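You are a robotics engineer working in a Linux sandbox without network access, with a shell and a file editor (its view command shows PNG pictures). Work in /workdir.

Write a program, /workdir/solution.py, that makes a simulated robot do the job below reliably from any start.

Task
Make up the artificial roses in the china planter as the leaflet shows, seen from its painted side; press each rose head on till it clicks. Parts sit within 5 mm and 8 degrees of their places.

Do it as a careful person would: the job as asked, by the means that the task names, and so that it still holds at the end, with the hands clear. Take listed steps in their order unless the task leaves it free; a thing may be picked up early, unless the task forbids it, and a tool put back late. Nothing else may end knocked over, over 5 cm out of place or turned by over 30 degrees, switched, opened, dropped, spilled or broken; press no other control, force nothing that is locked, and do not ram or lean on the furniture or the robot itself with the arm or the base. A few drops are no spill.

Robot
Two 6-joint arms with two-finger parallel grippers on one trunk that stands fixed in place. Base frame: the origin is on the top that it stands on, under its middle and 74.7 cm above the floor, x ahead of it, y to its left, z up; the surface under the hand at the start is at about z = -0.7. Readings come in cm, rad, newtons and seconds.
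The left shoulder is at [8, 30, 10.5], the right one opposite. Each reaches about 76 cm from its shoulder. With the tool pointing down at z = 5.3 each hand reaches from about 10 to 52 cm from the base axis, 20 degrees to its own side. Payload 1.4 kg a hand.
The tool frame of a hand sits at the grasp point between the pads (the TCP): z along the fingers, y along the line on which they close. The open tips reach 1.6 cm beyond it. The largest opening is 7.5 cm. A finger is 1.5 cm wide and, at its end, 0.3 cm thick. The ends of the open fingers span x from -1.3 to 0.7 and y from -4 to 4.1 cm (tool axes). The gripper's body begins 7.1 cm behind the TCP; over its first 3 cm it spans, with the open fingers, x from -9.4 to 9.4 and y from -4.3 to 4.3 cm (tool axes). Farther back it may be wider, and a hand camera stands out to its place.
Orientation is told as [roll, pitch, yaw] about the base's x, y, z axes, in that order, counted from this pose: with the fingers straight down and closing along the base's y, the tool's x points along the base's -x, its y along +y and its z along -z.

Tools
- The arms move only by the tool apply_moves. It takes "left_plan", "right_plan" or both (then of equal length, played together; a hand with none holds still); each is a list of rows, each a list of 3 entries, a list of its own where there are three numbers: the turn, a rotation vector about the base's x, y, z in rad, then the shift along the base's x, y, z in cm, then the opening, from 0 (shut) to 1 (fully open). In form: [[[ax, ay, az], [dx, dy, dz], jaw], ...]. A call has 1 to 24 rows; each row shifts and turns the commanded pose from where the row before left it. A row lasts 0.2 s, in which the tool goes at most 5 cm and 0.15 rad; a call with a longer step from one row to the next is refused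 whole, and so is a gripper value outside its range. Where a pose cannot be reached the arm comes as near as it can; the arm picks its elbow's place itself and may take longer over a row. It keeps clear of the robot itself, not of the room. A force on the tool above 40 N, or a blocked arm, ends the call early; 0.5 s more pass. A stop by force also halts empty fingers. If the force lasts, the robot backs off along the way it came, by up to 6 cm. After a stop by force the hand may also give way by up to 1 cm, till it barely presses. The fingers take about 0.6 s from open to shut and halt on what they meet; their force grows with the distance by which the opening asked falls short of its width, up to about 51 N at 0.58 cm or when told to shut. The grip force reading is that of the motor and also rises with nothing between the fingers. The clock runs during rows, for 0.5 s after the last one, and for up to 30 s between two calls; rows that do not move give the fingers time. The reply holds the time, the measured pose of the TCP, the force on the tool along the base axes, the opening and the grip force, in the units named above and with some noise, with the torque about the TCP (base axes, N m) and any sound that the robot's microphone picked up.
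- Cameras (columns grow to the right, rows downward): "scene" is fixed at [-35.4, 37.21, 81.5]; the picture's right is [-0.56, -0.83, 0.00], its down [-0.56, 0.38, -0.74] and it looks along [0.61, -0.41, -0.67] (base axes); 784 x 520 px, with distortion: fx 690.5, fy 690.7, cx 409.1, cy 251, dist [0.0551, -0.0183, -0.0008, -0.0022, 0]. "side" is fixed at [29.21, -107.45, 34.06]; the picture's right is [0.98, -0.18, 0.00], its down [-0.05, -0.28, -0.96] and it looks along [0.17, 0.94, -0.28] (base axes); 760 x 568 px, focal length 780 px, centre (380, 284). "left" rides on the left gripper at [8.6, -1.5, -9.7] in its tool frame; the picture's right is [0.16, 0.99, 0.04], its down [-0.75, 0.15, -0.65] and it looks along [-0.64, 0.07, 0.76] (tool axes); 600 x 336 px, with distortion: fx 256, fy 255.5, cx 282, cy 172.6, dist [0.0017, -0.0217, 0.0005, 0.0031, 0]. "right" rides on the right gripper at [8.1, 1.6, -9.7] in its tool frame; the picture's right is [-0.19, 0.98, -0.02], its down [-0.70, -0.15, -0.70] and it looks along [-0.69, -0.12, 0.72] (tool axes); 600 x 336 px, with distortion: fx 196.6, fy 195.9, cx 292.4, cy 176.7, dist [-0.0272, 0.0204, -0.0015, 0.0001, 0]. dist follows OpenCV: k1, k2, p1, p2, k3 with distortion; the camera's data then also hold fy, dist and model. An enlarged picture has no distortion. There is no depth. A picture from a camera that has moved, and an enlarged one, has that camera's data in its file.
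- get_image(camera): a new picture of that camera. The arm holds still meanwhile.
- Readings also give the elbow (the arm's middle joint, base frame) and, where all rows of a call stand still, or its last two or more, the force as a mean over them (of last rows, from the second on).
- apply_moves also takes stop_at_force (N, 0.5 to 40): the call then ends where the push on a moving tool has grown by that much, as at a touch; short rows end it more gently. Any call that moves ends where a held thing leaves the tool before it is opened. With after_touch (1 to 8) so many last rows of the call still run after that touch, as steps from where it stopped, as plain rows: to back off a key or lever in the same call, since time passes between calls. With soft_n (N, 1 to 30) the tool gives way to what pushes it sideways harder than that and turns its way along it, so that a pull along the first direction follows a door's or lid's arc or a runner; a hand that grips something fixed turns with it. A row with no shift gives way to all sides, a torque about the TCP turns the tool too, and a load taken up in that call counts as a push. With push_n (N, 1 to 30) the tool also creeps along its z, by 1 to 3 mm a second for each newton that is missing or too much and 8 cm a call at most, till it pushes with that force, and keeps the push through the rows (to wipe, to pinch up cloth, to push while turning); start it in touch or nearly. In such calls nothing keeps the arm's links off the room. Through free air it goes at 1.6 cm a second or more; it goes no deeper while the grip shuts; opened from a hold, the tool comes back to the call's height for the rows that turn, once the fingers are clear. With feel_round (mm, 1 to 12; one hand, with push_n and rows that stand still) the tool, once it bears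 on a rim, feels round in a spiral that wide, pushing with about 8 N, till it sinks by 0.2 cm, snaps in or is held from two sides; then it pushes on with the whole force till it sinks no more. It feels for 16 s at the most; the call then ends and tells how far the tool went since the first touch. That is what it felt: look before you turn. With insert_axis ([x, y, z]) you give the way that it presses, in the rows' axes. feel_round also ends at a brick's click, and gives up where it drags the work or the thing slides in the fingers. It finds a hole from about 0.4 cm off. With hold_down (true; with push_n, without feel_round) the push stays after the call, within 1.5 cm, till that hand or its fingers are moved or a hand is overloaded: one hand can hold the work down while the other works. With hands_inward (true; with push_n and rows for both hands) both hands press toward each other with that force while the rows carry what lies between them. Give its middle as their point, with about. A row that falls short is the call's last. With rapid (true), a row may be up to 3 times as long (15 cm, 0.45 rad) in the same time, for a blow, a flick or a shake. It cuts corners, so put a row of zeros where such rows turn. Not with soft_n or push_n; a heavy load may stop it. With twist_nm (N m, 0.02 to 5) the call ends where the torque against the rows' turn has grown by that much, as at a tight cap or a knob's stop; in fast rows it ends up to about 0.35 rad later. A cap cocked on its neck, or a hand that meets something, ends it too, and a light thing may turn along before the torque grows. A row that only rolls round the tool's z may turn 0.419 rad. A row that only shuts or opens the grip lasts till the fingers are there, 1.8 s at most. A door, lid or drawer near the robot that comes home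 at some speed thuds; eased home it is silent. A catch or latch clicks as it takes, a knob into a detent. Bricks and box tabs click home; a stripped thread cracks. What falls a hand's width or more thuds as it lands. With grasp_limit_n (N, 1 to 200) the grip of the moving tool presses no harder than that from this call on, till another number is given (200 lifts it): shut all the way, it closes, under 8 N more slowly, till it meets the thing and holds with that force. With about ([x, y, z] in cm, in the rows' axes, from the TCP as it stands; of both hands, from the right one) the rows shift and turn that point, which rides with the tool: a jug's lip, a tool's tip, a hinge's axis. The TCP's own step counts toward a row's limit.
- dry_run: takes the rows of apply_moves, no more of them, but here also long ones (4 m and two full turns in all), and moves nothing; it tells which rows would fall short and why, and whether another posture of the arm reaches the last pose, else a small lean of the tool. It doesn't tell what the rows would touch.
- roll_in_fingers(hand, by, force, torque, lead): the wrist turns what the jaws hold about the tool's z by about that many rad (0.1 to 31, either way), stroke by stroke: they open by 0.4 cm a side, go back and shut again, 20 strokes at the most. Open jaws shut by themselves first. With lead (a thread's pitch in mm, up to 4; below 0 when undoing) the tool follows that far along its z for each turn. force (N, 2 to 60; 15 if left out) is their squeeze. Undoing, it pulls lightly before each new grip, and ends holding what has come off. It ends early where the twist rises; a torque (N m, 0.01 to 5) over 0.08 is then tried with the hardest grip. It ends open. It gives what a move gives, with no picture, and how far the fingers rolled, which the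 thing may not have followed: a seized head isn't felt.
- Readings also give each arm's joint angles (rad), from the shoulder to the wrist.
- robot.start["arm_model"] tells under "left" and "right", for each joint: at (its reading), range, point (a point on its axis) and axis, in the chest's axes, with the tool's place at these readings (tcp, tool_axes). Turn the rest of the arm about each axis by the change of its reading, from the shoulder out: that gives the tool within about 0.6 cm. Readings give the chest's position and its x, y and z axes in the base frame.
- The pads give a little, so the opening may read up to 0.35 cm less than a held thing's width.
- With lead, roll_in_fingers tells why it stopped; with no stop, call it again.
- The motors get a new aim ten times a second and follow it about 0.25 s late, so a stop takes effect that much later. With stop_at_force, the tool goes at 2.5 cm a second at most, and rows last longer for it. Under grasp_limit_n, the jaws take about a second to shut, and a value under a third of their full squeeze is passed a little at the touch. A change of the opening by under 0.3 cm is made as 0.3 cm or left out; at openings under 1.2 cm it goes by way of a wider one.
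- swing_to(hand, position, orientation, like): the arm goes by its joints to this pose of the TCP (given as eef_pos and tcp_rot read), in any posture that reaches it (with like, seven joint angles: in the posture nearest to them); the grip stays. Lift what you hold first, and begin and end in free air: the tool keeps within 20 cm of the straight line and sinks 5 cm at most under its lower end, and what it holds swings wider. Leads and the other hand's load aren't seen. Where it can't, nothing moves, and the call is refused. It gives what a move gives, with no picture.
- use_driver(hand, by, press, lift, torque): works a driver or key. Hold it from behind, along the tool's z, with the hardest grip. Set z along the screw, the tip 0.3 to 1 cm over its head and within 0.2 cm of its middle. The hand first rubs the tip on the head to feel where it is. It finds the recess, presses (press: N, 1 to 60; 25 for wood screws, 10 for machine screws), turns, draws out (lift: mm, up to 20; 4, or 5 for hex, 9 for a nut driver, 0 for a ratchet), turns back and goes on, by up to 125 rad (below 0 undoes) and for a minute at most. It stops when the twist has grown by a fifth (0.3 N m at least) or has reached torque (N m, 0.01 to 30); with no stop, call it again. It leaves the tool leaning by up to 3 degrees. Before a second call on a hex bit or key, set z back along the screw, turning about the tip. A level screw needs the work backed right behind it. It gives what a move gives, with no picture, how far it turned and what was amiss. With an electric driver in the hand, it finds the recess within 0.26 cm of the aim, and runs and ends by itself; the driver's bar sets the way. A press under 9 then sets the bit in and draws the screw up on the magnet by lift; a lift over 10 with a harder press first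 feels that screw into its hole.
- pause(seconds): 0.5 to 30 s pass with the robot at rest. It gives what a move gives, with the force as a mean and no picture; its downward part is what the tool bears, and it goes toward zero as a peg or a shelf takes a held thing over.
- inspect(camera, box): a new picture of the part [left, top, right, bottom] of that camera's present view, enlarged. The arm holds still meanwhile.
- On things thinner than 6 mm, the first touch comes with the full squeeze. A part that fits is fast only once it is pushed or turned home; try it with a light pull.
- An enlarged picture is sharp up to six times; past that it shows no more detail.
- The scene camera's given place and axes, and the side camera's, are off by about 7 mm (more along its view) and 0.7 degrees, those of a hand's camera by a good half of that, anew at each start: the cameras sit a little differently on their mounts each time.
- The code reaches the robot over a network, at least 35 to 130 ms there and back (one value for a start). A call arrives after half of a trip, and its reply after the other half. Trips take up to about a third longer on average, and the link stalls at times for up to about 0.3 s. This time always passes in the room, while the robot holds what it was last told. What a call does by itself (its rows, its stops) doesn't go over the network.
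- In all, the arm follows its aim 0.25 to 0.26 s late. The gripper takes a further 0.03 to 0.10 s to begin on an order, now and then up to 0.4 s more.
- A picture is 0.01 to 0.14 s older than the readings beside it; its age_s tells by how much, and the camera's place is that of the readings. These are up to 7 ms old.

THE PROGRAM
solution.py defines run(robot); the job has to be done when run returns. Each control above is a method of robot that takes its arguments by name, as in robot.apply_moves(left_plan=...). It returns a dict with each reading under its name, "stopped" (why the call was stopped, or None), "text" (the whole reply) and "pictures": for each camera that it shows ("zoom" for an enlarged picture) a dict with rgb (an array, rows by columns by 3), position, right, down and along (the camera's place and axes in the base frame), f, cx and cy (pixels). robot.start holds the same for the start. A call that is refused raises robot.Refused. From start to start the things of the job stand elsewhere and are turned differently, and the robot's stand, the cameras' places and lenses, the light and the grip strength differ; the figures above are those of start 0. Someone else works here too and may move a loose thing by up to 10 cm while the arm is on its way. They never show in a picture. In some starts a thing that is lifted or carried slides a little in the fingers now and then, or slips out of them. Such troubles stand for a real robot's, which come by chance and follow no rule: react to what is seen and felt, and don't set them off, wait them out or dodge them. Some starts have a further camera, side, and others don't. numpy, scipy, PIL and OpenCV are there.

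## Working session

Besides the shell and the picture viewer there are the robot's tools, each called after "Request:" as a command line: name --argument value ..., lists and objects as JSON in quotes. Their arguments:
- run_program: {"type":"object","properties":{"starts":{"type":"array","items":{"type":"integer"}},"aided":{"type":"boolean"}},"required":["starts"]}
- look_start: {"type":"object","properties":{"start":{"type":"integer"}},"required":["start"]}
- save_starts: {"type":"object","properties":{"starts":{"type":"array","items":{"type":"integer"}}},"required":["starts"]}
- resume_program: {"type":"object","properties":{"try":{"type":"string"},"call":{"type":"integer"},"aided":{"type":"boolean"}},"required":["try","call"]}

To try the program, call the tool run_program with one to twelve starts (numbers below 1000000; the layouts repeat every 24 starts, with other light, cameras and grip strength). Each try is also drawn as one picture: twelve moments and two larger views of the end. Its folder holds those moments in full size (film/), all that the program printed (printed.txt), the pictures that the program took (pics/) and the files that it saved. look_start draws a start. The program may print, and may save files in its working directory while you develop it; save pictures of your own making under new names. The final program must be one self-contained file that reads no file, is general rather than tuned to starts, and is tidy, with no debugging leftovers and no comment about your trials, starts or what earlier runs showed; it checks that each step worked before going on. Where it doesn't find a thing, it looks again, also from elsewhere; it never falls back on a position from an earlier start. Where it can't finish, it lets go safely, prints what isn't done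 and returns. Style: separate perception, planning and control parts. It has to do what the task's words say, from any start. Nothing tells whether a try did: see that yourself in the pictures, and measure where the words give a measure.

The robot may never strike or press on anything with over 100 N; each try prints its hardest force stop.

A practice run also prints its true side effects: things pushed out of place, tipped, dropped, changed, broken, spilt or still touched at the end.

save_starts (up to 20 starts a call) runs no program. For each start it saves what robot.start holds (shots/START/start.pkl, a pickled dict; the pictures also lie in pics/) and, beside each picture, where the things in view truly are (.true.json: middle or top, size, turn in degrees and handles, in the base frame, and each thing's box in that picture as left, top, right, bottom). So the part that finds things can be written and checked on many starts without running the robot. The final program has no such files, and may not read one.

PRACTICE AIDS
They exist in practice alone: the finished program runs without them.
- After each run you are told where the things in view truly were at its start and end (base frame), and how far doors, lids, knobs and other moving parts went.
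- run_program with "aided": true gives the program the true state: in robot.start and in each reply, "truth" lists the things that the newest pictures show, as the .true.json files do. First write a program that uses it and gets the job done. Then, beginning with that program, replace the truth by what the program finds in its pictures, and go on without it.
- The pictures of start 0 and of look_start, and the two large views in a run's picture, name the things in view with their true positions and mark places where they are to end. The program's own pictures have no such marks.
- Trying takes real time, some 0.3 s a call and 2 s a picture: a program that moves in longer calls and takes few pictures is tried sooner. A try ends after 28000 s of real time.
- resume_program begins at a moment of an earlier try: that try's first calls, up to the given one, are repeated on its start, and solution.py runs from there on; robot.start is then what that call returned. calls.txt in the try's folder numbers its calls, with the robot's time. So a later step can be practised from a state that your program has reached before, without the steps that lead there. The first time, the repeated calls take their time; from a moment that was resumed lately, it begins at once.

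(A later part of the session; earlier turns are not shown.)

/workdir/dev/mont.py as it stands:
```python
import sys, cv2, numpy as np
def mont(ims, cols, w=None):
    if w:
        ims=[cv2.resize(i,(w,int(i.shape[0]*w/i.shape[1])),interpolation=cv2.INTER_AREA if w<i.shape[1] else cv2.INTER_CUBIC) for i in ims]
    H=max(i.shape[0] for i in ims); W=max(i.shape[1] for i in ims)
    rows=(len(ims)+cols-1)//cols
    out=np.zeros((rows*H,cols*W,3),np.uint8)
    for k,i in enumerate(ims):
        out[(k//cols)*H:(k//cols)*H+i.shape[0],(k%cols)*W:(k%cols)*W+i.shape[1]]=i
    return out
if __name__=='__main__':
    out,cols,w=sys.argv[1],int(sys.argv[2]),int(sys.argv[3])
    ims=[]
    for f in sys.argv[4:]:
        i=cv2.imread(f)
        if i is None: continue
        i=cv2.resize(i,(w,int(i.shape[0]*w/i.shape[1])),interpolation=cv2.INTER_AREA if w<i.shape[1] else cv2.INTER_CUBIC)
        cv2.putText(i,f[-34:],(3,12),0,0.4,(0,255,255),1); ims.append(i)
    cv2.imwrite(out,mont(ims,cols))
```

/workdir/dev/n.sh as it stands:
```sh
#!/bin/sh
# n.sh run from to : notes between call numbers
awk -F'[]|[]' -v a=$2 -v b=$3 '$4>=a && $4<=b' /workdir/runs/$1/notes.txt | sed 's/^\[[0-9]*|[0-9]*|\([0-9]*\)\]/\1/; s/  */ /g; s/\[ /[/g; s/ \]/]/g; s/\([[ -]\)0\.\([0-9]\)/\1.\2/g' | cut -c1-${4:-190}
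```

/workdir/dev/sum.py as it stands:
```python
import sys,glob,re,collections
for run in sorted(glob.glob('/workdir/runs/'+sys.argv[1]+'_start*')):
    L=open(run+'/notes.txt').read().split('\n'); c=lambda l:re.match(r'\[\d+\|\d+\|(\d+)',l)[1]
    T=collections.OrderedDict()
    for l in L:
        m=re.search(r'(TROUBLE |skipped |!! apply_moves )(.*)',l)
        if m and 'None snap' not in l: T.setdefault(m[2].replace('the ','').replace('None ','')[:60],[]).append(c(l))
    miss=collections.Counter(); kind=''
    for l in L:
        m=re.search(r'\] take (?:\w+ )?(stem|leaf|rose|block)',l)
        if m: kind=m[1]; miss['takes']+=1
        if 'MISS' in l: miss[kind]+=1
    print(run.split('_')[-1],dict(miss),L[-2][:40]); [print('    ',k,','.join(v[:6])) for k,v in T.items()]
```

```bash
cd /workdir && cat src/40_space.py src/12_body.py; cat exp/r.py; cat dev/hook.py
```

```text
# =============================================================================================
# Planning
# =============================================================================================

FINGER_COUNT = 2 * len(FINGER_BALLS)
LINK_COUNT = len(UPPER_ARM_BALLS) + len(FOREARM_BALLS)
JOINT_LEVER = np.array([45.0, 40.0, 35.0, 25.0, 20.0, 14.0])     # cm that the hand travels for a rad
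TRAVEL_MARGIN = 2.5


class Space:
    """The room that one arm has: solids, a floor, the rest of the robot, and what the hand carries."""

    def __init__(self, arm, solids, floor, others, opening, load=None):
        self.chain, self.mount, self.floor, self.others = arm.chain, arm.mount, floor, others
        self.opening, self.load = opening, np.zeros((0, 4)) if load is None else load
        frames = inverse(np.array([place for place, _, _ in solids]))
        self.axes = np.float32(frames[:, :3, :3].transpose(2, 1, 0).reshape(3, -1))
        self.origins = np.float32(frames[:, :3, 3].T.ravel())
        self.halves = np.float32([half for _, half, _ in solids]).T.ravel()
        self.radii = np.float32([radius for _, _, radius in solids])

    def distance(self, points):
        """Distance from points to the nearest solid."""
        beyond = np.abs(np.float32(points.reshape(-1, 3)) @ self.axes + self.origins) - self.halves
        beyond = np.maximum(beyond, 0).reshape(len(beyond), 3, -1) ** 2
        return (np.sqrt(beyond[:, 0] + beyond[:, 1] + beyond[:, 2]) - self.radii).min(1).reshape(points.shape[:-1])

    def gaps(self, q):
        """For each posture: the gap round the arm, that under its fingers, and that round its load."""
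        links = self.chain.links(q)
        centres, radii = arm_balls(links, self.opening, self.mount)
        gap, height = self.distance(centres) - radii, centres[..., 2] - radii - self.floor
        height[:, :len(UPPER_ARM_BALLS)] = gap[:, :2] = np.inf
        gap = np.minimum(gap, self.robot_gap(centres, radii, LINK_COUNT))
        arm = np.minimum(gap.min(1), height[:, :-FINGER_COUNT].min(1) - BOARD_HEIGHT)
        load = np.full(len(q), np.inf)
        if len(self.load):
            points, radii = apply(links[-1], self.load[:, :3]), self.load[:, 3]
            both = np.concatenate([centres[:, :LINK_COUNT], points], 1)
            own = self.robot_gap(both, np.r_[np.zeros(LINK_COUNT), radii], LINK_COUNT)[:, LINK_COUNT:]
            above = points[..., 2] - self.floor - BOARD_HEIGHT
            load = np.minimum(np.minimum(self.distance(points), above) - radii, own).min(1)
        return arm, height[:, -FINGER_COUNT:].min(1), load

    def robot_gap(self, centres, radii, first):
        """Gap to the mast and the other arm and, from ball number first on, to this arm's foot and upper arm."""
        out, up = length(centres[..., :2]), centres[..., 2]
        gap = np.min([np.hypot(np.maximum(out - radius, 0), np.maximum(up - top, 0)) for radius, top in MAST], axis=0)
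        if len(self.others):
            apart = cdist(centres.reshape(-1, 3), self.others[:, :3]) - self.others[:, 3] - 1.0
            gap = np.minimum(gap, apart.min(1).reshape(gap.shape))
        hand = centres[:, first:]
        foot = length(np.maximum(np.abs(hand - self.chain.foot * [1, 1, 0]) - [2.2, 9.0, 3.5], 0)) - 3.0
        shoulder, bone = centres[:, :1], centres[:, len(UPPER_ARM_BALLS) - 1, None] - centres[:, :1]
        along = np.clip(((hand - shoulder) * bone).sum(-1, keepdims=True) / UPPER_ARM ** 2, 0, 1)
        gap[:, first:] = np.minimum(gap[:, first:], np.minimum(foot, length(hand - shoulder - along * bone) - 4.6))
        return gap - radii

    def clearance(self, q):
        arm, under, load = self.gaps(np.atleast_2d(q))
        return np.min([arm, under - BOARD_HEIGHT, load], axis=0)


def travel(a, b):
    return length((a - b) * JOINT_LEVER)


def plan_path(space, start, goal):
    """Joint waypoints from start to goal that keep clear, or None. The margin tapers off at tight ends."""
    ends = np.array([start, goal])
    tools, tight = space.chain.forward(ends), np.minimum(space.clearance(ends), TRAVEL_MARGIN)

    def fits(q):
        away = np.stack([travel(q, start), travel(q, goal)], 1)
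        needed = np.minimum((tight - 0.25 + 0.13 * np.maximum(away - 2, 0)).min(1), TRAVEL_MARGIN)
        return (space.clearance(q) >= needed) & (space.chain.is_usual(q, -0.05) | (away.min(1) < 5))

    def passes(a, b):
        q = np.linspace(a, b, 3 + int(travel(a, b) / 1.5))
        return fits(q[2::5]).all() and fits(q).all()

    if passes(start, goal):
        return [goal]
    nodes, verdicts = ends, {}
    for count in (12, 40, 120):
        shifts = RANDOM.normal([0, 0, 7], [5, 5, 5], (count, 2, 3)) * RANDOM.uniform(0.3, 1.5, (count, 2, 1))
        raised = space.chain.solve(shifted(tools, shifts))[0].reshape(-1, 6)
        between = start + RANDOM.uniform(-0.1, 1.1, (2 * count, 1)) * (goal - start)
        between += RANDOM.normal([0, -0.45, 0, 0, 0, 0], [0.15, 0.35, 0.3, 0.3, 0.2, 0.2], between.shape)
        fresh = np.clip(np.vstack([raised, between]), space.chain.low + 0.1, space.chain.high - 0.06)
        fresh = fresh[space.chain.is_usual(fresh, 0.05)]
        nodes = np.vstack([nodes, fresh[fits(fresh)]])
        costs = travel(nodes[:, None], nodes[None]) + 10.0
        for (i, j), good in verdicts.items():
            costs[i, j] = costs[j, i] = costs[i, j] * good
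        for _ in range(150):
            before, route = dijkstra(costs, indices=0, return_predecessors=True)[1], [1]
            if before[1] < 0:
                break
            while route[0] != 0:
                route.insert(0, before[route[0]])
            for i, j in zip(route, route[1:]):
                if (i, j) not in verdicts:
                    verdicts[i, j] = passes(nodes[i], nodes[j])
                if not verdicts[i, j]:
                    costs[i, j] = costs[j, i] = 0
                    break
            else:
                return list(nodes[route[1:]])
    return None


def postures_facing(arm, eyes, points, opening, share=1.0, sway=0.45):
    """Random postures with the camera at the eyes and the points in its picture, clear of the fingers."""
    toward = points.mean(0) - eyes
    count, axis = len(eyes), arm.mount[:3, 2]
    tilt = np.arctan2(length(toward[:, :2]), -toward[:, 2]) - math.atan2(-axis[0], axis[2])
    R = tool_rotation(bearing(toward) + RANDOM.normal(0, sway, count), tilt + RANDOM.uniform(-0.25, 0.6, count))
    R = R @ rot_z(RANDOM.normal(0, 0.6 * sway, count))
    tools = pose(R, eyes - R @ arm.mount[:3, 3])
    q, room = arm.chain.solve(tools)
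    kept = np.flatnonzero((room > 0.08) & (np.abs(q[:, 4]) < 1.0))
    local = apply(inverse(tools[kept]), points).reshape(-1, 3)
    lens = View(arm.lens, arm.mount, None, PALM_BALLS, finger_wedges(np.eye(4), opening))
    kept = kept[lens.shows(local, 12).reshape(len(kept), len(points)).mean(1) >= share]
    return kept, q[kept]


def plan_calibration(space, arm, sheet, count):
    """Postures that show the leaflet and tell the most about the arm's errors, in a short tour."""
    points = apply(sheet, SHEET_POINTS)
    eyes = RANDOM.uniform([5, -15, space.floor + 3], [45, 50, 60], (6000, 3)) * [1, SIDE[arm.hand], 1]
    eyes = eyes[angle_between(points.mean(0) - eyes, sheet[:3, 2]) < 0.95]
    q = postures_facing(arm, eyes, points, space.opening, 0.75, 0.8)[1][:600]
    q = q[space.clearance(q) > TRAVEL_MARGIN]
    effects = []
    for posture in q:
        links = arm.chain.links(posture)
        camera = links[-1] @ arm.mount
        R, lever = camera[:3, :3], points.mean(0) - camera[:3, 3]
        mount = np.block([[np.cross(R.T, lever).T * 0.007, R * 0.4], [R * 0.007, np.zeros((3, 3))]])
        effect = np.c_[jacobian(links, points.mean(0)) * 0.03, mount, np.diag([1, 1, 1, 0.02, 0.02, 0.02])]
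        effects.append(effect / np.repeat([0.08, 0.002], 3)[:, None])
    effects, known, chosen = np.array(effects), np.eye(18), []
    for _ in range(min(count, len(q))):
        gain = np.linalg.slogdet(np.eye(6) + effects @ np.linalg.inv(known) @ effects.transpose(0, 2, 1))[1]
        gain[chosen] = -1
        chosen.append(int(gain.argmax()))
        known = known + effects[chosen[-1]].T @ effects[chosen[-1]]
    return tour(arm.joints, q[chosen])


def tour(start, postures):
    left, order = list(postures), [start]
    while left:
        order.append(left.pop(int(np.argmin(travel(np.array(left), order[-1])))))
    return order[1:]


def plan_survey(spaces, arms, cells, wedges, count):
    """High postures for both arms from which every cell is seen well, from several sides."""
    options = []
    for arm, space in zip(arms, spaces):
        q = RANDOM.uniform([-1.9, -1.0, 0.6, 0.2, -0.7, -1.9], [1.9, 0.7, 2.0, 1.45, 0.7, 1.9], (900, 6))
        tools = arm.chain.forward(q)
        cameras = tools @ arm.mount
        good = ((cameras[:, 2, 2] < -0.3) & (cameras[:, 2, 3] < space.floor + 26) & (np.abs(tools[:, :2, 3]) < 58).all(1)
                & arm.chain.is_usual(q, 0.08))
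        good[good] = space.clearance(q[good]) > TRAVEL_MARGIN
        for posture, tool, camera in zip(q[good], tools[good], cameras[good]):
            palm = np.c_[apply(tool, PALM_BALLS[:, :3]), PALM_BALLS[:, 3]]
            view = View(arm.lens, camera, None, np.vstack([STAND_BALLS, palm]), finger_wedges(tool, space.opening))
            rays = cells - view.eye
            worth = view.shows(cells, 10, wedges) * np.clip(1.7 - length(rays) / 55, 0, 1) * -unit(rays)[:, 2]
            options.append((arm, posture, worth, unit(rays)))
    covered, chosen = np.zeros(len(cells)), []
    novelty = np.array([worth for _, _, worth, _ in options])
    for _ in range(count):
        best = int((np.exp(-covered) - np.exp(-covered - novelty)).sum(1).argmax())
        covered, chosen = covered + novelty[best], chosen + [options[best]]
        for row, (_, _, _, rays) in zip(novelty, options):
            row *= np.where(options[best][2] > 0.2, np.clip(length(rays - options[best][3]) / 0.4, 0.2, 1), 1)
    return [tour(arm.joints, [posture for owner, posture, _, _ in chosen if owner is arm]) for arm in arms]


def plan_watch(space, arm, points, screens, things, beside, elevation):
    """A posture from which the arm's camera sees the points, from another side than the eyes beside do.

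    elevation is the range of angles at which it may look down. Screens and things must not stand in
    front of the points, and things had better not stand behind them. Gives the posture's merit too.
    """
    middle, count = points.mean(0), 12000
    up, away = RANDOM.uniform(*elevation, count), RANDOM.uniform(11 + length(points - middle).max(), 65, count)
    rays = heading(RANDOM.uniform(-math.pi, math.pi, count)) * np.cos(up)[:, None] + np.sin(up)[:, None] * UP
    eyes, merit = middle + rays * away[:, None], -np.maximum(away - 22, 0) / 50
    if len(beside):
        apart = np.min([np.abs(np.sin(bearing(rays) - bearing(eye - middle))) for eye in beside], axis=0)
        merit += 2.0 * np.sqrt(np.minimum(apart, 0.9))
    kept, q = postures_facing(arm, eyes, points, space.opening)
    merit = merit[kept] - travel(q, arm.joints) / 400
    order = np.argsort(-merit)[:500]
    order = order[space.clearance(q[order]) > TRAVEL_MARGIN] if len(order) else order
    if not len(order):
        return -np.inf, None
    eyes = np.repeat(eyes[kept[order]], len(points), axis=0)
    lines = np.tile(points, (len(order), 1)) - eyes
    thing = first_hit(eyes, unit(lines), None, things)
    screen = first_hit(eyes, unit(lines), np.vstack([space.others[:-FINGER_COUNT], STAND_BALLS]), screens)
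    hidden = (np.minimum(thing, screen) < length(lines) - 0.3).reshape(len(order), -1).mean(1)
    merit = merit[order] - 2.5 * hidden - np.isfinite(thing).reshape(len(order), -1).mean(1)
    best = np.argmax(merit - 99 * (hidden > 0.7))
    return (merit[best], q[order[best]]) if hidden[best] <= 0.7 else (-np.inf, None)


# ---- The robot's shape: balls (x, y, z, radius) on its links, and the fingers as wedges ----

UPPER_ARM_BALLS = np.linspace([0, 0, 0, 4.8], [0, 0, 26.4, 4.8], 6)
FOREARM_BALLS = np.linspace([-5.8, 0, 1.4, 4.8], [0, 0, 25.2, 4.5], 6)
WRIST_BALLS = np.array([[-7, 0, 7.4, 5.2], [0, 0, 3.5, 4.0]])
PALM_BALLS = np.vstack([np.linspace([-4.4, 0, -17, 3.8], [-4.4, 0, -10, 3.8], 3), [[-8.3, 0, -9.8, 2.1]],
                        grid([-8, -4.4, -0.8], [-2.9, 0, 2.9], [-6.9], [2.2])])
FINGER_BALLS = np.array([[0.4, 0.1, 1.3, 0.32], [-0.4, 0.1, 1.3, 0.32], [0.3, 0.2, 0.4, 0.42],
                         [-1.2, 0.2, 0.4, 0.42], [0.1, 0.4, -0.9, 0.6], [-1.2, 0.4, -0.9, 0.6],
                         [-2.4, 0.4, -0.9, 0.6], [-0.1, 0.7, -2.4, 0.85], [-2, 0.7, -2.4, 0.85],
                         [-3.8, 0.7, -2.4, 0.85], [-0.5, 1.3, -4.2, 1.4], [-3, 1.3, -4.2, 1.4],
                         [-5.6, 1.3, -4.4, 1.4], [-1, 1.5, -6, 1.7], [-4.4, 1.5, -6, 1.7], [-8, 1.5, -6, 1.7]])
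FINGER_SIDES = [[0, -1, 0, 0.1], [1, 0, 0, 0.85], [-1, 0, 1, 2.4]]         # inside: n . p <= d
FINGER_WEDGES = np.array([FINGER_SIDES + [[0, 0, 1, 1.75], [0, 0, -1, 1.6], [0, 1, 0.19, 0.7]],
                          FINGER_SIDES + [[0, 0, 1, -1.6], [0, 0, -1, 7.0], [0, 1, 0.46, 0.3]]])
MAST = ((5.0, 6.0), (3.9, 9.5), (2.5, 99.0))                                # radius, top
STAND_BALLS = np.vstack([np.linspace([0, 0, 10, 2.5], [0, 0, 70, 2.5], 16), [[0, 0, 3, 6.5]],
                         grid([6], [-30, 30], [3, 8], [5]), grid([6], [-37, -23, 23, 37], [0], [4.5])])


def arm_balls(links, opening, mount):
    """Centres and radii of the balls that cover an arm; those of the two fingers come last."""
    camera = np.r_[apply(mount, (0, 0, -1.1)), 2.0]
    stalk = np.linspace([0, 0.5 * camera[1], -12.3, 1.2], camera - [1.8, 0, 0.4, 0.8], 4)
    finger = FINGER_BALLS + [0, opening / 2, 0, 0]
    groups = ((1, UPPER_ARM_BALLS), (2, FOREARM_BALLS), (3, WRIST_BALLS),
              (6, np.vstack([PALM_BALLS, camera, stalk, finger, finger * [1, -1, 1, 1]])))
    return (np.concatenate([apply(links[link], balls[:, :3]) for link, balls in groups], -2),
            np.concatenate([balls[:, 3] for _, balls in groups]))


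def finger_wedges(tool, opening):
    """Bounding planes of both fingers, in the frame in which the tool's pose is given."""
    wedges = []
    for side in (1, -1):
        normals = (FINGER_WEDGES[..., :3] * [1, side, 1]) @ tool[:3, :3].T
        reach = FINGER_WEDGES[..., 3] + normals @ apply(tool, (0, side * opening / 2, 0))
        wedges.extend(np.concatenate([normals, reach[..., None]], -1))
    return wedges


def solid_wedge(solid, margin=0.0):
    place, half, _ = solid
    normals = np.vstack([place[:3, :3].T, -place[:3, :3].T])
    return np.c_[normals, np.tile(half, 2) + margin + normals @ place[:3, 3]]


def first_hit(eyes, rays, balls=None, wedges=()):
    """How far each unit ray gets from its eye before it meets a ball or a wedge."""
    eyes, reach = np.atleast_2d(eyes), np.full(len(rays), np.inf)
    if balls is not None and len(balls):
        along = rays @ balls[:, :3].T - (rays * eyes).sum(1, keepdims=True)
        inside = balls[:, 3] ** 2 - cdist(eyes, balls[:, :3], "sqeuclidean") + along ** 2
        entry = along - np.sqrt(np.maximum(inside, 0))
        reach = np.where((inside > 0) & (entry > 1.5), entry, np.inf).min(1)
    for planes in wedges:
        rate = planes[:, :3] @ rays.T + 1e-12
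        crossing = (planes[:, 3:] - planes[:, :3] @ eyes.T) / rate
        entry, leave = np.where(rate < 0, crossing, 0).max(0), np.where(rate > 0, crossing, np.inf).min(0)
        reach = np.where(entry < leave, np.minimum(reach, entry), reach)
    return reach
RESUME = ("030_start7", 434, 9)
_take = Fitter.take
_F = [4, 6, 3, 5, 5, 5, 5, 5, 5]
def take(s, part, grasp):
    HANDLING["leaf"].force = _F.pop(0); return _take(s, part, grasp)
Fitter.take = take


import weakref, resource, pickle, time, io, traceback
np.set_printoptions(precision=2, suppress=True, linewidth=220)
_T0 = time.time(); TRUTH = []; _PICS = {}
def note(*a):
    print(f"[{time.time()-_T0:.0f}|{time.process_time():.0f}|{Spy.calls}]", *[round(float(v), 2) if isinstance(v, (float, np.floating)) else v for v in a], file=open("notes.txt", "a"))
DRIFT = {}
def note_drift(seen, drifts, pivot):
    for row in seen:
        for p, d in zip(row, drifts):
            if p: DRIFT[p.view.camera.tobytes()] = d
class Spy:
    calls = 0
    def __init__(s, r): s.r = r; s.start = r.start; s.Refused = r.Refused; s.eat("start", {}, r.start)
    def eat(s, name, k, reply):
        with open("calls.pkl", "ab") as f: pickle.dump((Spy.calls, name, k, {a: b for a, b in reply.items() if a not in ("pictures", "text")}), f)
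        reply.pop("truth", None)
        for p in (reply.get("pictures") or {}).values():
            if name == "inspect": p["rgb"] = np.ascontiguousarray(p["rgb"]); _PICS[id(p["rgb"])] = Spy.calls, weakref.finalize(p["rgb"], _PICS.pop, id(p["rgb"]), None)
        if reply.get("stopped") or reply.get("heard"): note("  !!", name, reply.get("stopped"), reply.get("heard"))
    def __getattr__(s, name):
        def call(**k):
            Spy.calls += 1; reply = getattr(s.r, name)(**k); s.eat(name, k, reply); return reply
        return call
class _P(pickle.Pickler):
    def persistent_id(s, o):
        if isinstance(o, Spy): return ("robot", 0)
        if isinstance(o, type) and globals().get(o.__name__) is o: return ("class", o.__name__)
        if isinstance(o, Shape): return ("shape", next(n for n, x in SHAPES.items() if x is o))
        if isinstance(o, np.ndarray) and o.ndim == 3 and o.dtype == np.uint8: return ("pic", (_PICS[id(o)][0] if id(o) in _PICS else -1, o.shape))
@functools.cache
def _files(folder):
    import glob
    files = sorted(glob.glob(folder + "/pics/*_zoom.png"), key=lambda f: int(f.split("/")[-1].split("_")[0]))
    calls = [r[0] for r in _records(folder + "/calls.pkl") if r[1] == "inspect"]
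    return dict(zip(calls[::-1], files[::-1]))
def _load(data, folder, robot=None):
    class U(pickle.Unpickler):
        def persistent_load(s, p):
            if p[0] == "pic":
                im = cv2.imread(_files(folder)[p[1][0]]) if p[1][0] >= 0 else None
                return np.zeros(p[1][1], np.uint8) if im is None else np.ascontiguousarray(im[..., ::-1])
            return robot if p[0] == "robot" else globals()[p[1]] if p[0] == "class" else SHAPES[p[1]]
    import zlib
    return U(io.BytesIO(zlib.decompress(data))).load()
def _records(path):
    with open(path, "rb") as f:
        while True:
            try: yield pickle.load(f)
            except (EOFError, pickle.UnpicklingError): return
def _snap(cls, name):
    plain = getattr(cls, name)
    def wrapped(*a, **k):
        import zlib
        b = io.BytesIO(); _P(b).dump(a)
        with open("snaps.pkl", "ab") as f: pickle.dump((Spy.calls, name, zlib.compress(b.getvalue(), 1)), f)
        return plain(*a, **k)
    setattr(cls, name, wrapped)
def true_part(t):
    n = t["name"].replace("china ", "").replace("stem block", "block").replace("flower ", "").replace(" pair", "").replace(" head", "")
    if n not in SHAPES: return None
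    sh = SHAPES[n]; ext = np.ptp(sh.corners, axis=0)
    sc = t["size"][2] / (2 * sh.bulk[0]) if "stem" in n else max(t["size"][:2]) / {"planter": 26.5, "block": 25.1, "leaf": 11.1}.get(n, 4.7)
    R = rot_z(np.radians(t["yaw"] + 90 * (n == "leaf")))
    p = Part(n, pose(R, np.array(t["centre"]) - UP * t["size"][2] / 2), sc); p.t = t; return p
RESUME = None
KIT = ("planter", "block", *STEM_ROW, "leaf", *[c + " rose" for c in ROSE_COLOURS])
_run = run
def run(robot):
    for c, n in ((Inspector, "fit"), (Inspector, "fit_joint"), (Job, "take_step"), (Job, "fetch"), (Survey, "find_kit"), (Survey, "find"), (Fitter, "carry"), (Job, "finish")): _snap(c, n)
    robot = Spy(robot)
    try:
        if RESUME:
            folder = "/workdir/runs/" + RESUME[0]
            job = _load([r for r in _records(folder + "/snaps.pkl") if r[0] == RESUME[1] and r[1] in ("take_step", "finish")][0][2], folder, robot)[0]
            job.steps = job.steps[:RESUME[2]]
            try: job.assemble()
            except Trouble as t: print("gave up", t)
            job.finish()
        else: _run(robot)
    except Exception:
        note(traceback.format_exc()); print(traceback.format_exc()[-700:])
    note("END", resource.getrusage(resource.RUSAGE_SELF).ru_maxrss // 1024, "MB")
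```

```bash
cd /workdir && dev/n.sh 030_start8 560 880 170 | grep -v "joint\|enter\|confirm" | head -60
```

```text
561 carry -.98 [-.67 .07 1.85 .84 -.06 -.18]
576 sink 1.33 1.51 .08 [0. -1.5 -.2]
577 sink 2.24 2.36 .04 [1.6 -.5 0.]
578 sink 3.14 3.26 .11 [0. .9 -.5]
579 sink 4.04 4.13 .06 [1.6 -.7 1.3]
580 sink 4.95 4.97 .02 [1. -.6 .6]
583 straight .02 4.95 [-.8 .7 -.7]
588 place leaf [1.46] [.91 .93] .98 [31.18 9.13 8.78] [-0. .02 1.]
588 check leaf offset .1 high -.16 twist .01 True
588 take leaf -3.09 left tilt .3 [-.18 .2 2.44] [26.83 48.44 -1.55] [26.04 26.49 -.83]
592 place leaf [1.86] [.93] .91 [27.09 48.32 -1.56] [.01 -0. 1.]
598 grip [.05 .08 .05] .84 [.2 -.3 1.6]
600 carry -.44 [-.16 -.19 2.44 .65 .12 .47]
614 place leaf [1.9 1.05 1.09 1.03] [.94 .95] .94 [26.04 26.54 -1.18] [0. .01 1.]
614 take leaf -1.67 left tilt .4 [-.35 0. 1.99] [26.04 26.54 -1.18] None
617 place leaf [1.99] [.96] .96 [26.24 26.58 -1.26] [-0. .01 1.]
624 grip [.03 .05 0.] .88 [-.2 .4 -.5]
626 carry -1.3 [-.94 .2 1.69 .91 -.15 -.42]
640 !! apply_moves stopped in row 1 (left hand): the held thing left the tool; the commanded pose is now the measured one None
640 TROUBLE the leaf slipped out of the fingers
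647 place leaf [.15] [.38 .27] .0 [26.99 .5 15.03] [.06 .05 1.]
673 leaf [.45, .22, .18] [1.04]
673 leaf [.36, .26, .15] [.78, .5]
673 leaf [.37, .3, .18] [.81, .63]
677 place leaf [1.1 .84 .84 1.79] [.91 .95] .71 [13.47 5.62 .84] [0. -0. -1.]
677 take leaf -3.03 right tilt 2.99 [-.13 -0. -.84] [13.47 5.62 .84] [32.49 -6.1 34.01]
683 place leaf [1.83] [.93] .94 [13.63 5.45 .85] [0. -.01 -1.]
696 grip [-.06 .05 .33] .88 [-.6 .8 2.6]
704 place leaf [1.49] [.85 .71] .79 [32.59 -6.25 34.58] [.45 .86 .24]
704 take leaf -1.2 left tilt .6 [.51 -0. 2.23] [32.59 -6.25 34.58] None
707 place leaf [1.69] [.88] .94 [32.91 -6.53 34.48] [.44 .86 .25]
711 grip [-.06 -.01 -.02] 1.43 [-1.2 1.2 -.1]
712 TROUBLE the leaf slipped out of the fingers
718 !! apply_moves None thud
722 place leaf [.09] [.07 .23] .0 [32.45 -5.83 33.92] [.47 .86 .19]
743 leaf [.04, .03, .03] [.2]
743 leaf [.05, .03, .02] [.52]
743 leaf [.05, .02, .02] [.26]
747 place leaf [1.38 1.01 .44 .39] [.88 .88] .51 [33.03 -6.74 -.13] [.88 -.08 .46]
752 place planter [1.84] [.91 .88] .88 [29.03 5.07 -.63] [0. 0. 1.]
752 TROUBLE no hand can get at the leaf
756 place leaf [1.21 .95 .43 .47] [.81 .86] .46 [33.09 -6.72 -.16] [.88 -.07 .47]
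776 leaf [.06, .04, .04] [.23, .05, .14]
776 leaf [.07, .05, .03] [.6, .2]
776 leaf [.06, .04, .04] [.25, .13, .09]
780 place leaf [1.47 .61 .6 .36] [.82 .88] .72 [33.15 -6.68 -.29] [.89 -.08 .45]
780 TROUBLE no hand can get at the leaf
784 place leaf [1.48 .84 .64 .45] [.85 .88] .49 [33.12 -6.76 -.2] [.89 -.08 .46]
803 leaf [.06, .04, .04] [.29]
803 leaf [.07, .04, .04] [.64]
803 leaf [.07, .04, .04] [.34, .12, .17]
807 place leaf [1.45 .79 .67 .44] [.69 .89] .52 [33.12 -6.71 -.29] [.89 -.08 .45]
812 place planter [1.91] [.94 .89] .86 [29.09 5.13 -.69] [0. 0. 1.]
812 TROUBLE no hand can get at the leaf
816 place leaf [1.35 1.08 .63 .54] [.76 .79] .4 [33.02 -6.65 -.15] [.88 -.08 .46]
838 leaf [.08, .05, .05] [.33, .17, .13]
838 leaf [.09, .06, .04] [.76, .28]
838 leaf [.07, .06, .05] [.31, .19, .16]
842 place leaf [1.46 .88 .6 .47] [.82 .85] .67 [33.16 -6.65 -.3] [.89 -.08 .45]
842 TROUBLE no hand can get at the leaf
```

```bash
cd /workdir && python3 dev/events.py '0[23]*' 2>&1 | cut -c1-200 | tail -50; cat dev/events.py
```

```text
Traceback (most recent call last):
  File "/workdir/dev/events.py", line 5, in <module>
    for c,n,k,r in _records(run+'/calls.pkl'):
                   ~~~~~~~~^^^^^^^^^^^^^^^^^^
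  File "dev/hook.py", line 48, in _records
    with open(path, "rb") as f:
         ~~~~^^^^^^^^^^^^
FileNotFoundError: [Errno 2] No such file or directory: 'runs/020_start0/calls.pkl'
exec(open('dev/L.py').read())
for pat in sys.argv[1:]:
  for run in sorted(glob.glob('runs/'+pat)):
    known=[]; hands={}; last={}
    for c,n,k,r in _records(run+'/calls.pkl'):
        before=dict(hands)
        for h in SIDE:
            if h+'_eef_pos' in r: hands[h]=np.array(r[h+'_eef_pos'])
        if r.get('stopped') or (r.get('heard') and 'snap' not in str(r['heard'])): print(run[5:],c,r.get('clock'),(r.get('stopped') or '')[:90],r.get('heard'))
        T=r.get('truth') or []
        now={}
        for t in T: now.setdefault(t['name'],[]).append(t)
        for name,ts in now.items():
            old=last.get(name)
            if old and len(old)==len(ts):
                for o,t in zip(old,ts):
                    d=np.array(t['centre'])-o['centre']; near=lambda P,H:min([length(np.array(P)-h) for h in H.values()])
                    if (length(d)>.8 or abs(t['tilt']-o['tilt'])>12) and (near(o['centre'],before)>8 or near(t['centre'],hands)>8) and not any(length(np.array(t['centre'])-x['centre'])<.3 for x in old):
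                        print(run[5:],c,r.get('clock'),name,o['centre'],o['yaw'],o['tilt'],'->',t['centre'],t['yaw'],t['tilt'],'hand',round(near(o['centre'],before)),round(near(o['centre'],hands)))
            last[name]=ts
```

```bash
cd /workdir && python3 dev/sum.py 030 | cut -c1-330; cat dev/L.py dev/ed.py
```

```text
start10 {'takes': 15, 'rose': 4} [1368|62|839] END 682 MB
start19 {'takes': 16, 'leaf': 3, 'rose': 1} [1437|72|892] END 1392 MB
start2 {'takes': 15, 'leaf': 1, 'rose': 2} [1495|70|910] END 1238 MB
     stopped in row 18 (right hand): held thing left tool; comman 659
     yellow rose slipped out of fingers 659
start22 {'takes': 15, 'stem': 1, 'leaf': 4, 'rose': 1} [1485|98|842] END 1136 MB
     no free way for left arm 159
start3 {'takes': 15, 'stem': 2, 'leaf': 9, 'rose': 1} [1519|67|934] END 773 MB
     leaf did not find medium stem 642
start4 {'takes': 17, 'leaf': 2, 'rose': 1} [1666|83|1065] END 1347 MB
     no free way for left arm 542,909
     leaf stuck on long stem 562
     planter was not found 746
start6 {'takes': 17, 'leaf': 2} [1464|72|870] END 1130 MB
start7 {'takes': 8, 'stem': 1, 'leaf': 3} [873|53|554] END 635 MB
     leaf stuck on medium stem 512
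     a straight move of left arm is out of reach 551
     leaf cannot be placed as it is held 553,553,553,553,553,553
start8 {'takes': 12, 'stem': 2, 'leaf': 1} [1517|153|879] END 1088 MB
     no free way for left arm 186
     fingers missed red rose 273
     leaf stuck on medium stem 559
     stopped in row 1 (left hand): held thing left tool; commande 640
     leaf slipped out of fingers 640,712
     thud 718
     no hand can get at leaf 752,780,812,842,850,878
start9 {'takes': 15, 'leaf': 5, 'rose': 1} [1436|63|845] END 1258 MB
import sys,pickle,json,glob,os,time
sys.path.insert(0,'/workdir/dev'); os.chdir('/workdir')
from mont import mont
for _f in sorted(glob.glob('/workdir/src/*.py'))+['dev/hook.py']: exec(compile(open(_f).read(),_f,'exec'))
def note(*a): print(*[round(float(v),2) if isinstance(v,(float,np.floating)) else v for v in a])
def snaps(run,name=None):
    f=glob.glob(f"runs/{run}")[0]; return [(c,n,lambda d=d:_load(d,f)) for c,n,d in _records(f+"/snaps.pkl") if name in (None,n)]
def unpack(d):
    v=View.__new__(View); v.maps={}; v.__dict__.update(d); v.rgb=cv2.imdecode(d['rgb'],1); return v
def loadlog(run):
    D=pickle.load(open(f'runs/{run}/log.pkl','rb')); D['views']=[unpack(d) for d in D['views']]
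    D['close']=[(t,[unpack(d) for d in V]) for t,V in D.get('close',[])]
    S,size=D['sheet']; Lv=pose(rot_between(S[:3,2],sheet_pose(np.zeros(3),bearing(S[:3,2]))[:3,2])); D['sheet']=Lv@S,size
    for v in D['views']+[v for t,V in D['close'] for v in V]:
        v.camera=Lv@v.camera; v.balls=np.c_[apply(Lv,v.balls[:,:3]),v.balls[:,3]]; v.wedges=[np.c_[apply(Lv,w[:,:3]),w[:,3]] for w in v.wedges]
    return D
def save(ims,cols,f='/tmp/m.png'): cv2.imwrite(f,mont([np.ascontiguousarray(i[...,::-1]) for i in ims],cols))
def truth(s):
    th={}
    for f in glob.glob(f'shots/{s}/pics/*.true.json'):
        for t in json.load(open(f))['things']: th[(t['name'],tuple(t['centre']))]=t
    return list(th.values())
def draw(v,parts,col=(255,0,255),im=None):
    im=v.rgb.copy() if im is None else im
    for p in parts:
        P=p.at(p.shape.edges(apply(inverse(p.pose),v.eye)/p.scale)[0]); P=P[v.shows(P,0,p.wedges())]
        for u in v.project(P): cv2.circle(im,tuple(int(k) for k in np.round(u*8)),7,col,-1,cv2.LINE_AA,3)
        if p.kind=='rose': cv2.polylines(im,[cv2.convexHull(v.project(p.at(revolved(*PETALS))).astype(np.int32))],True,col,1)
    return im
import glob
def F(k): return glob.glob(f'/workdir/src/{k}*.py')[0] if k[0].isdigit() else k
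def sub(f,a,b,n=1):
    f=F(f); s=open(f).read(); assert a in s,(f,a); open(f,'w').write(s.replace(a,b) if n==0 else s.replace(a,b,n))
def between(f,a,b,new):
    f=F(f); s=open(f).read(); i=s.index(a); j=s.index(b,i+1) if b else len(s); open(f,'w').write(s[:i]+new+s[j:])
```

```bash
cd /workdir && for r in 024 025 026 027 028 029 030; do python3 dev/events.py "$r*" 2>/dev/null | cut -c1-170; done | tail -60
```

```text
028_start0 174 300.8 pink rose head [31.6, -48.1, 1.0] -133.0 0 -> [26.3, -44.1, 1.0] -114.0 180 hand 11 30
028_start3 1011 1483.8 blue rose head [39.8, -10.3, 13.8] 16.0 3 -> [39.0, -10.4, 13.8] 16.0 2 hand 15 15
028_start9 73 None brass contact rail [27.7, -84.4, 1.1] -96.0 0 -> [23.3, -83.9, 1.1] -96.0 0 hand 45 45
028_start9 196 337.1 stopped in row 5 (left hand): the held thing left the tool; the commanded pose is now the  None
028_start9 226 389.0 stem block [31.1, 24.1, 2.5] 78.0 0 -> [30.3, 24.1, 2.5] 81.0 0 hand 18 14
028_start9 232 403.2  thud
028_start9 232 403.2 china planter [15.2, 45.8, 27.6] 57.0 25 -> [23.4, 44.6, 3.1] 52.0 90 hand 3 25
028_start9 232 403.2 leaf pair [14.4, 41.2, 0.3] -133.0 0 -> [12.8, 40.6, 0.3] -119.0 19 hand 31 37
029_start0 585 948.4 leaf pair [21.4, -20.1, 0.2] -139.0 0 -> [21.5, -11.4, 0.2] -138.0 0 hand 43 5
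029_start1 128 207.7 stem block [22.2, -16.3, 3.1] -89.0 0 -> [16.6, -18.2, 3.1] -92.0 0 hand 14 16
029_start13 959 1628.4 leaf pair [35.3, 10.9, 15.6] -52.0 3 -> [34.4, 10.9, 15.6] -52.0 2 hand 13 13
029_start13 975 1649.5 stem block [34.6, 10.6, 4.0] 138.0 1 -> [34.2, 10.9, 4.8] 137.0 4 hand 18 18
029_start13 975 1649.5 short flower stem [42.4, 3.4, 7.0] -79.0 3 -> [41.7, 3.7, 8.4] -82.0 7 hand 8 10
029_start13 975 1649.5 medium flower stem [30.7, 14.2, 8.8] -129.0 0 -> [29.9, 14.6, 8.8] -129.0 3 hand 20 19
029_start13 975 1649.5 leaf pair [34.6, 10.5, 15.6] -52.0 0 -> [33.4, 11.1, 15.6] -52.0 3 hand 14 12
029_start13 975 1649.5 leaf pair [30.6, 14.2, 12.0] -45.0 0 -> [29.7, 14.6, 12.0] -45.0 3 hand 19 18
029_start13 975 1649.5 long flower stem [34.6, 10.6, 10.7] -177.0 0 -> [33.8, 11.0, 10.7] -177.0 3 hand 14 14
029_start13 975 1649.5 blue rose head [26.7, 17.8, 14.2] 160.0 0 -> [25.5, 18.2, 14.1] 160.0 4 hand 25 23
029_start13 1013 1688.7 short flower stem [41.3, 3.5, 7.7] -84.0 5 -> [41.2, 3.5, 8.5] -84.0 6 hand 9 9
029_start13 1054 1729.7  thud
029_start13 1054 1729.7 short flower stem [41.2, 3.5, 8.2] -90.0 6 -> [41.5, 3.5, 7.0] -89.0 0 hand 9 9
029_start13 1054 1729.7 leaf pair [32.9, 10.8, 15.6] -53.0 4 -> [33.9, 11.0, 15.6] -52.0 0 hand 14 14
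029_start13 1054 1729.7 red rose head [44.0, 3.0, 15.3] -35.0 61 -> [47.5, -6.7, 1.6] 123.0 28 hand 2 2
029_start13 1055 1731.3 red rose head [47.5, -6.7, 1.6] 123.0 28 -> [49.0, -6.9, 1.4] 111.0 46 hand 12 12
029_start13 1068 1758.0 leaf pair [33.8, 10.9, 15.6] -52.0 0 -> [34.2, 11.7, 15.6] -50.0 4 hand 8 9
029_start13 1068 1758.0 leaf pair [37.2, 7.2, 12.0] 61.0 2 -> [37.9, 7.9, 12.1] 70.0 4 hand 8 8
029_start13 1070 1760.7 leaf pair [34.2, 11.7, 15.6] -50.0 4 -> [33.7, 10.9, 15.6] -52.0 0 hand 9 8
029_start13 1070 1760.7 leaf pair [37.9, 7.9, 12.1] 70.0 4 -> [37.5, 7.0, 12.0] 70.0 0 hand 9 7
029_start13 1154 1907.9 leaf pair [37.8, 7.7, 12.0] 70.0 3 -> [37.8, 6.7, 12.0] 70.0 2 hand 8 7
029_start13 1155 1909.5 leaf pair [33.9, 10.3, 15.6] -52.0 2 -> [33.3, 11.0, 15.6] -52.0 2 hand 11 10
029_start13 1191 1959.1 leaf pair [33.8, 10.0, 15.6] -52.0 3 -> [34.0, 10.9, 15.6] -51.0 0 hand 9 11
029_start13 1191 1959.1 blue rose head [25.9, 17.6, 14.2] 160.0 3 -> [26.2, 18.5, 14.2] 160.0 1 hand 16 16
029_start13 1191 1959.1 red rose head [40.7, 4.9, 17.0] -163.0 80 -> [30.0, 81.0, 2.3] 110.0 89 hand 1 4
029_start13 1192 1961.3 red rose head [30.0, 81.0, 2.3] 110.0 89 -> [4.4, 120.1, 2.2] -52.0 90 hand 80 80
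029_start13 1193 1963.3 red rose head [4.4, 120.1, 2.2] -52.0 90 -> [12.2, 110.3, 2.2] 128.0 90 hand 121 121
029_start5 747 1222.5 blue rose head [51.6, -52.2, 0.9] 117.0 0 -> [47.4, -56.6, 0.9] 152.0 180 hand 32 5
030_start19 128 218.6 stem block [9.6, -2.3, 2.2] 76.0 0 -> [16.7, -5.6, 2.2] 78.0 0 hand 12 12
030_start2 659 968.6 stopped in row 18 (right hand): the held thing left the tool; the commanded pose is now th None
030_start2 659 968.6 yellow rose head [15.3, -36.6, 5.5] -121.0 0 -> [45.1, -16.6, 1.5] 108.0 46 hand 1 17
030_start8 175 307.1 red rose head [44.6, 5.9, 0.7] -32.0 0 -> [39.3, 8.8, 1.3] -120.0 90 hand 15 7
030_start8 640 1015.5 stopped in row 1 (left hand): the held thing left the tool; the commanded pose is now the  None
030_start8 640 1015.5 leaf pair [27.0, 1.0, 15.3] 62.0 2 -> [15.2, 2.9, 2.4] 45.0 155 hand 2 2
030_start8 641 1016.9 leaf pair [15.2, 2.9, 2.4] 45.0 155 -> [13.7, 5.3, 0.0] 52.0 180 hand 18 18
030_start8 718 1169.6  thud
030_start8 718 1169.6 leaf pair [30.8, -5.0, 33.7] -13.0 99 -> [34.0, -6.7, 0.1] -6.0 56 hand 2 5
030_start8 718 1169.6 white rose head [35.2, -7.5, 0.7] 11.0 0 -> [37.4, -8.1, 0.7] 18.0 44 hand 32 32
030_start9 74 None brass contact rail [27.7, -84.4, 1.1] -96.0 0 -> [23.3, -83.9, 1.1] -96.0 0 hand 44 44
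```

```bash
cd /workdir && dev/n.sh 030_start7 490 556 190 | tail -32; cat src/10_geom.py | sed -n 1,189p | grep -n "def \|^[A-Z_]* *=" | head -60
```

```text
512 TROUBLE the leaf stuck on the medium stem
515 carry -1.11 [-.83 .42 1.41 1. -.65 -1.03]
519 joint 1 [.55 .06 .84 .89] [.1, .83] rel [.77 1.52 3.79] tilt [-.02 -.21] [-0. -.02] twist .03 sd [.19 .13 .09] slip [-.39 .81 .17] cross .91
521 joint 1 [.31 .29 .27 .84 .89 .87] [.07, .73] rel [.35 1.27 3.87] tilt [.03 -.09] [-0. -.02] twist .04 sd [.09 .11 .05] slip [-.11 .73 -.28] cross .91
523 joint 2 [.63 .77 .83 .83 .84 .89 .89 .86] [.46, .7] rel [-.34 .39 2.66] tilt [.46 .12] [-0. -.03] twist -.16 sd [.02 .06 .02] slip [1.34 .13 -.01] cross .91
529 joint 0 [.85 .87 .83 .93] [.55, .96] rel [-.05 -.17 .18] tilt [.02 -.05] [-0. -.03] twist -.03 sd [.02 .04 .03] slip [.11 -.08 -.12] cross .8
533 joint 0 [.88 .89 .83 .89] [.52, .9] rel [-.03 -.01 .37] tilt [.03 -.06] [-0. -.03] twist -.07 sd [.02 .04 .03] slip [.01 -.01 -.04] cross .81
533 enter [-.03 0.] -.37
534 enter [.03 .02] .2
535 MISS .21 .05 [-.8 1.8 -.6]
540 joint 0 [.85 .89 .76 .89] [.52, .79] rel [.17 -.26 .57] tilt [-0. -.03] [-0. -.03] twist -.04 sd [.03 .04 .03] slip [-.01 -.01 .01] cross .75
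545 joint 0 [.88 .92 .77 .89] [.46, .79] rel [.01 -.06 .53] tilt [0. -.03] [-.01 -.02] twist -.07 sd [.03 .04 .03] slip [-.01 .01 .03] cross .76
549 enter [.05 .02] -.23
550 MISS .02 .17 [1.2 -3.5 1.6]
551 TROUBLE a straight move of the left arm is out of reach
553 carry -inf [-.61 .81 1.67 1.95 .08 3.09]
553 TROUBLE the leaf cannot be placed as it is held
553 carry -inf [-1.02 .71 1.19 1.52 -1.27 -1.89]
553 TROUBLE the leaf cannot be placed as it is held
553 carry -inf [.24 .3 2.47 1.36 1.05 2.57]
553 TROUBLE the leaf cannot be placed as it is held
553 carry -inf [-1.02 .71 1.19 1.52 -1.27 -1.89]
553 TROUBLE the leaf cannot be placed as it is held
553 carry -inf [-1.38 .5 2.18 1.61 -.77 -2.86]
553 TROUBLE the leaf cannot be placed as it is held
553 carry -inf [-1.02 .71 1.19 1.52 -1.27 -1.89]
553 TROUBLE the leaf cannot be placed as it is held
553 carry -inf [-.17 .67 1.94 1.79 .57 2.92]
553 TROUBLE the leaf cannot be placed as it is held
553 carry -inf [-1.74 -.68 3. .75 -1.27 -1.54]
554 carry -inf [-.93 .77 1.75 1.91 -.26 -3.08]
554 END 635 MB
8:TOOL_DOWN = np.diag([-1.0, 1.0, -1.0])
9:SIDE = {"left": 1.0, "right": -1.0}
12:JOINT_LOW = np.array([-2.58, -1.535, 0.45, -1.535, -1.535, -2.059])
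13:JOINT_HIGH = np.array([2.58, 2.059, 3.054, 1.535, 1.535, 2.059])
14:FULL_OPENING = 7.5
17:def unit(v):
22:def length(v):
26:def wrap(angle, period=2 * math.pi):
30:def heading(angle):
34:def bearing(v):
38:def angle_between(a, b):
42:def grid(*axes):
47:def rot_axis(axis, angle):
57:def rot_x(angle):
61:def rot_y(angle):
65:def rot_z(angle):
69:def rot_exp(vector):
73:def rot_log(matrix):
77:def rot_between(a, b):
82:def pose(rotation=np.eye(3), position=(0, 0, 0)):
88:def small_pose(six):
92:def inverse(T):
97:def apply(T, points):
104:def shifted(T, shift):
108:def turned(T, rotation, about):
113:def tool_rotation(azimuth, tilt):
118:def wrist_centre(T):
125:    def __init__(self, base, offsets=0.0):
129:    def links(self, q):
140:    def forward(self, q):
143:    def solve(self, T):
161:    def is_usual(self, q, room):
167:MOTORS = {hand: Chain(pose(position=(6.0, 30.0 * side, 10.5))) for hand, side in SIDE.items()}
168:JOINT_AXIS = (2, 1, 1, 1, 0, 2)
169:LINK_MASSES = ((1, (0, 0, 13), 1.3), (2, (-1, 0, 13), 1.0), (3, (0, 0, 4), 0.45),
171:JOINT_FLEX = np.array([0, 0.75, 1.0, 4.2, 8.5, 0]) / 1000         # rad per N m
172:JOINT_SAG = np.array([0, 1.0, 0, 0.7, 1.0, 2.0]) / 1000           # play taken up by weight
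173:JOINT_PLAY = np.array([1.9, 0.4, 0.01, 0.3, 0.8, 0.6]) / 1000     # play taken up by motion
176:def jacobian(links, point):
183:def sag(q):
```

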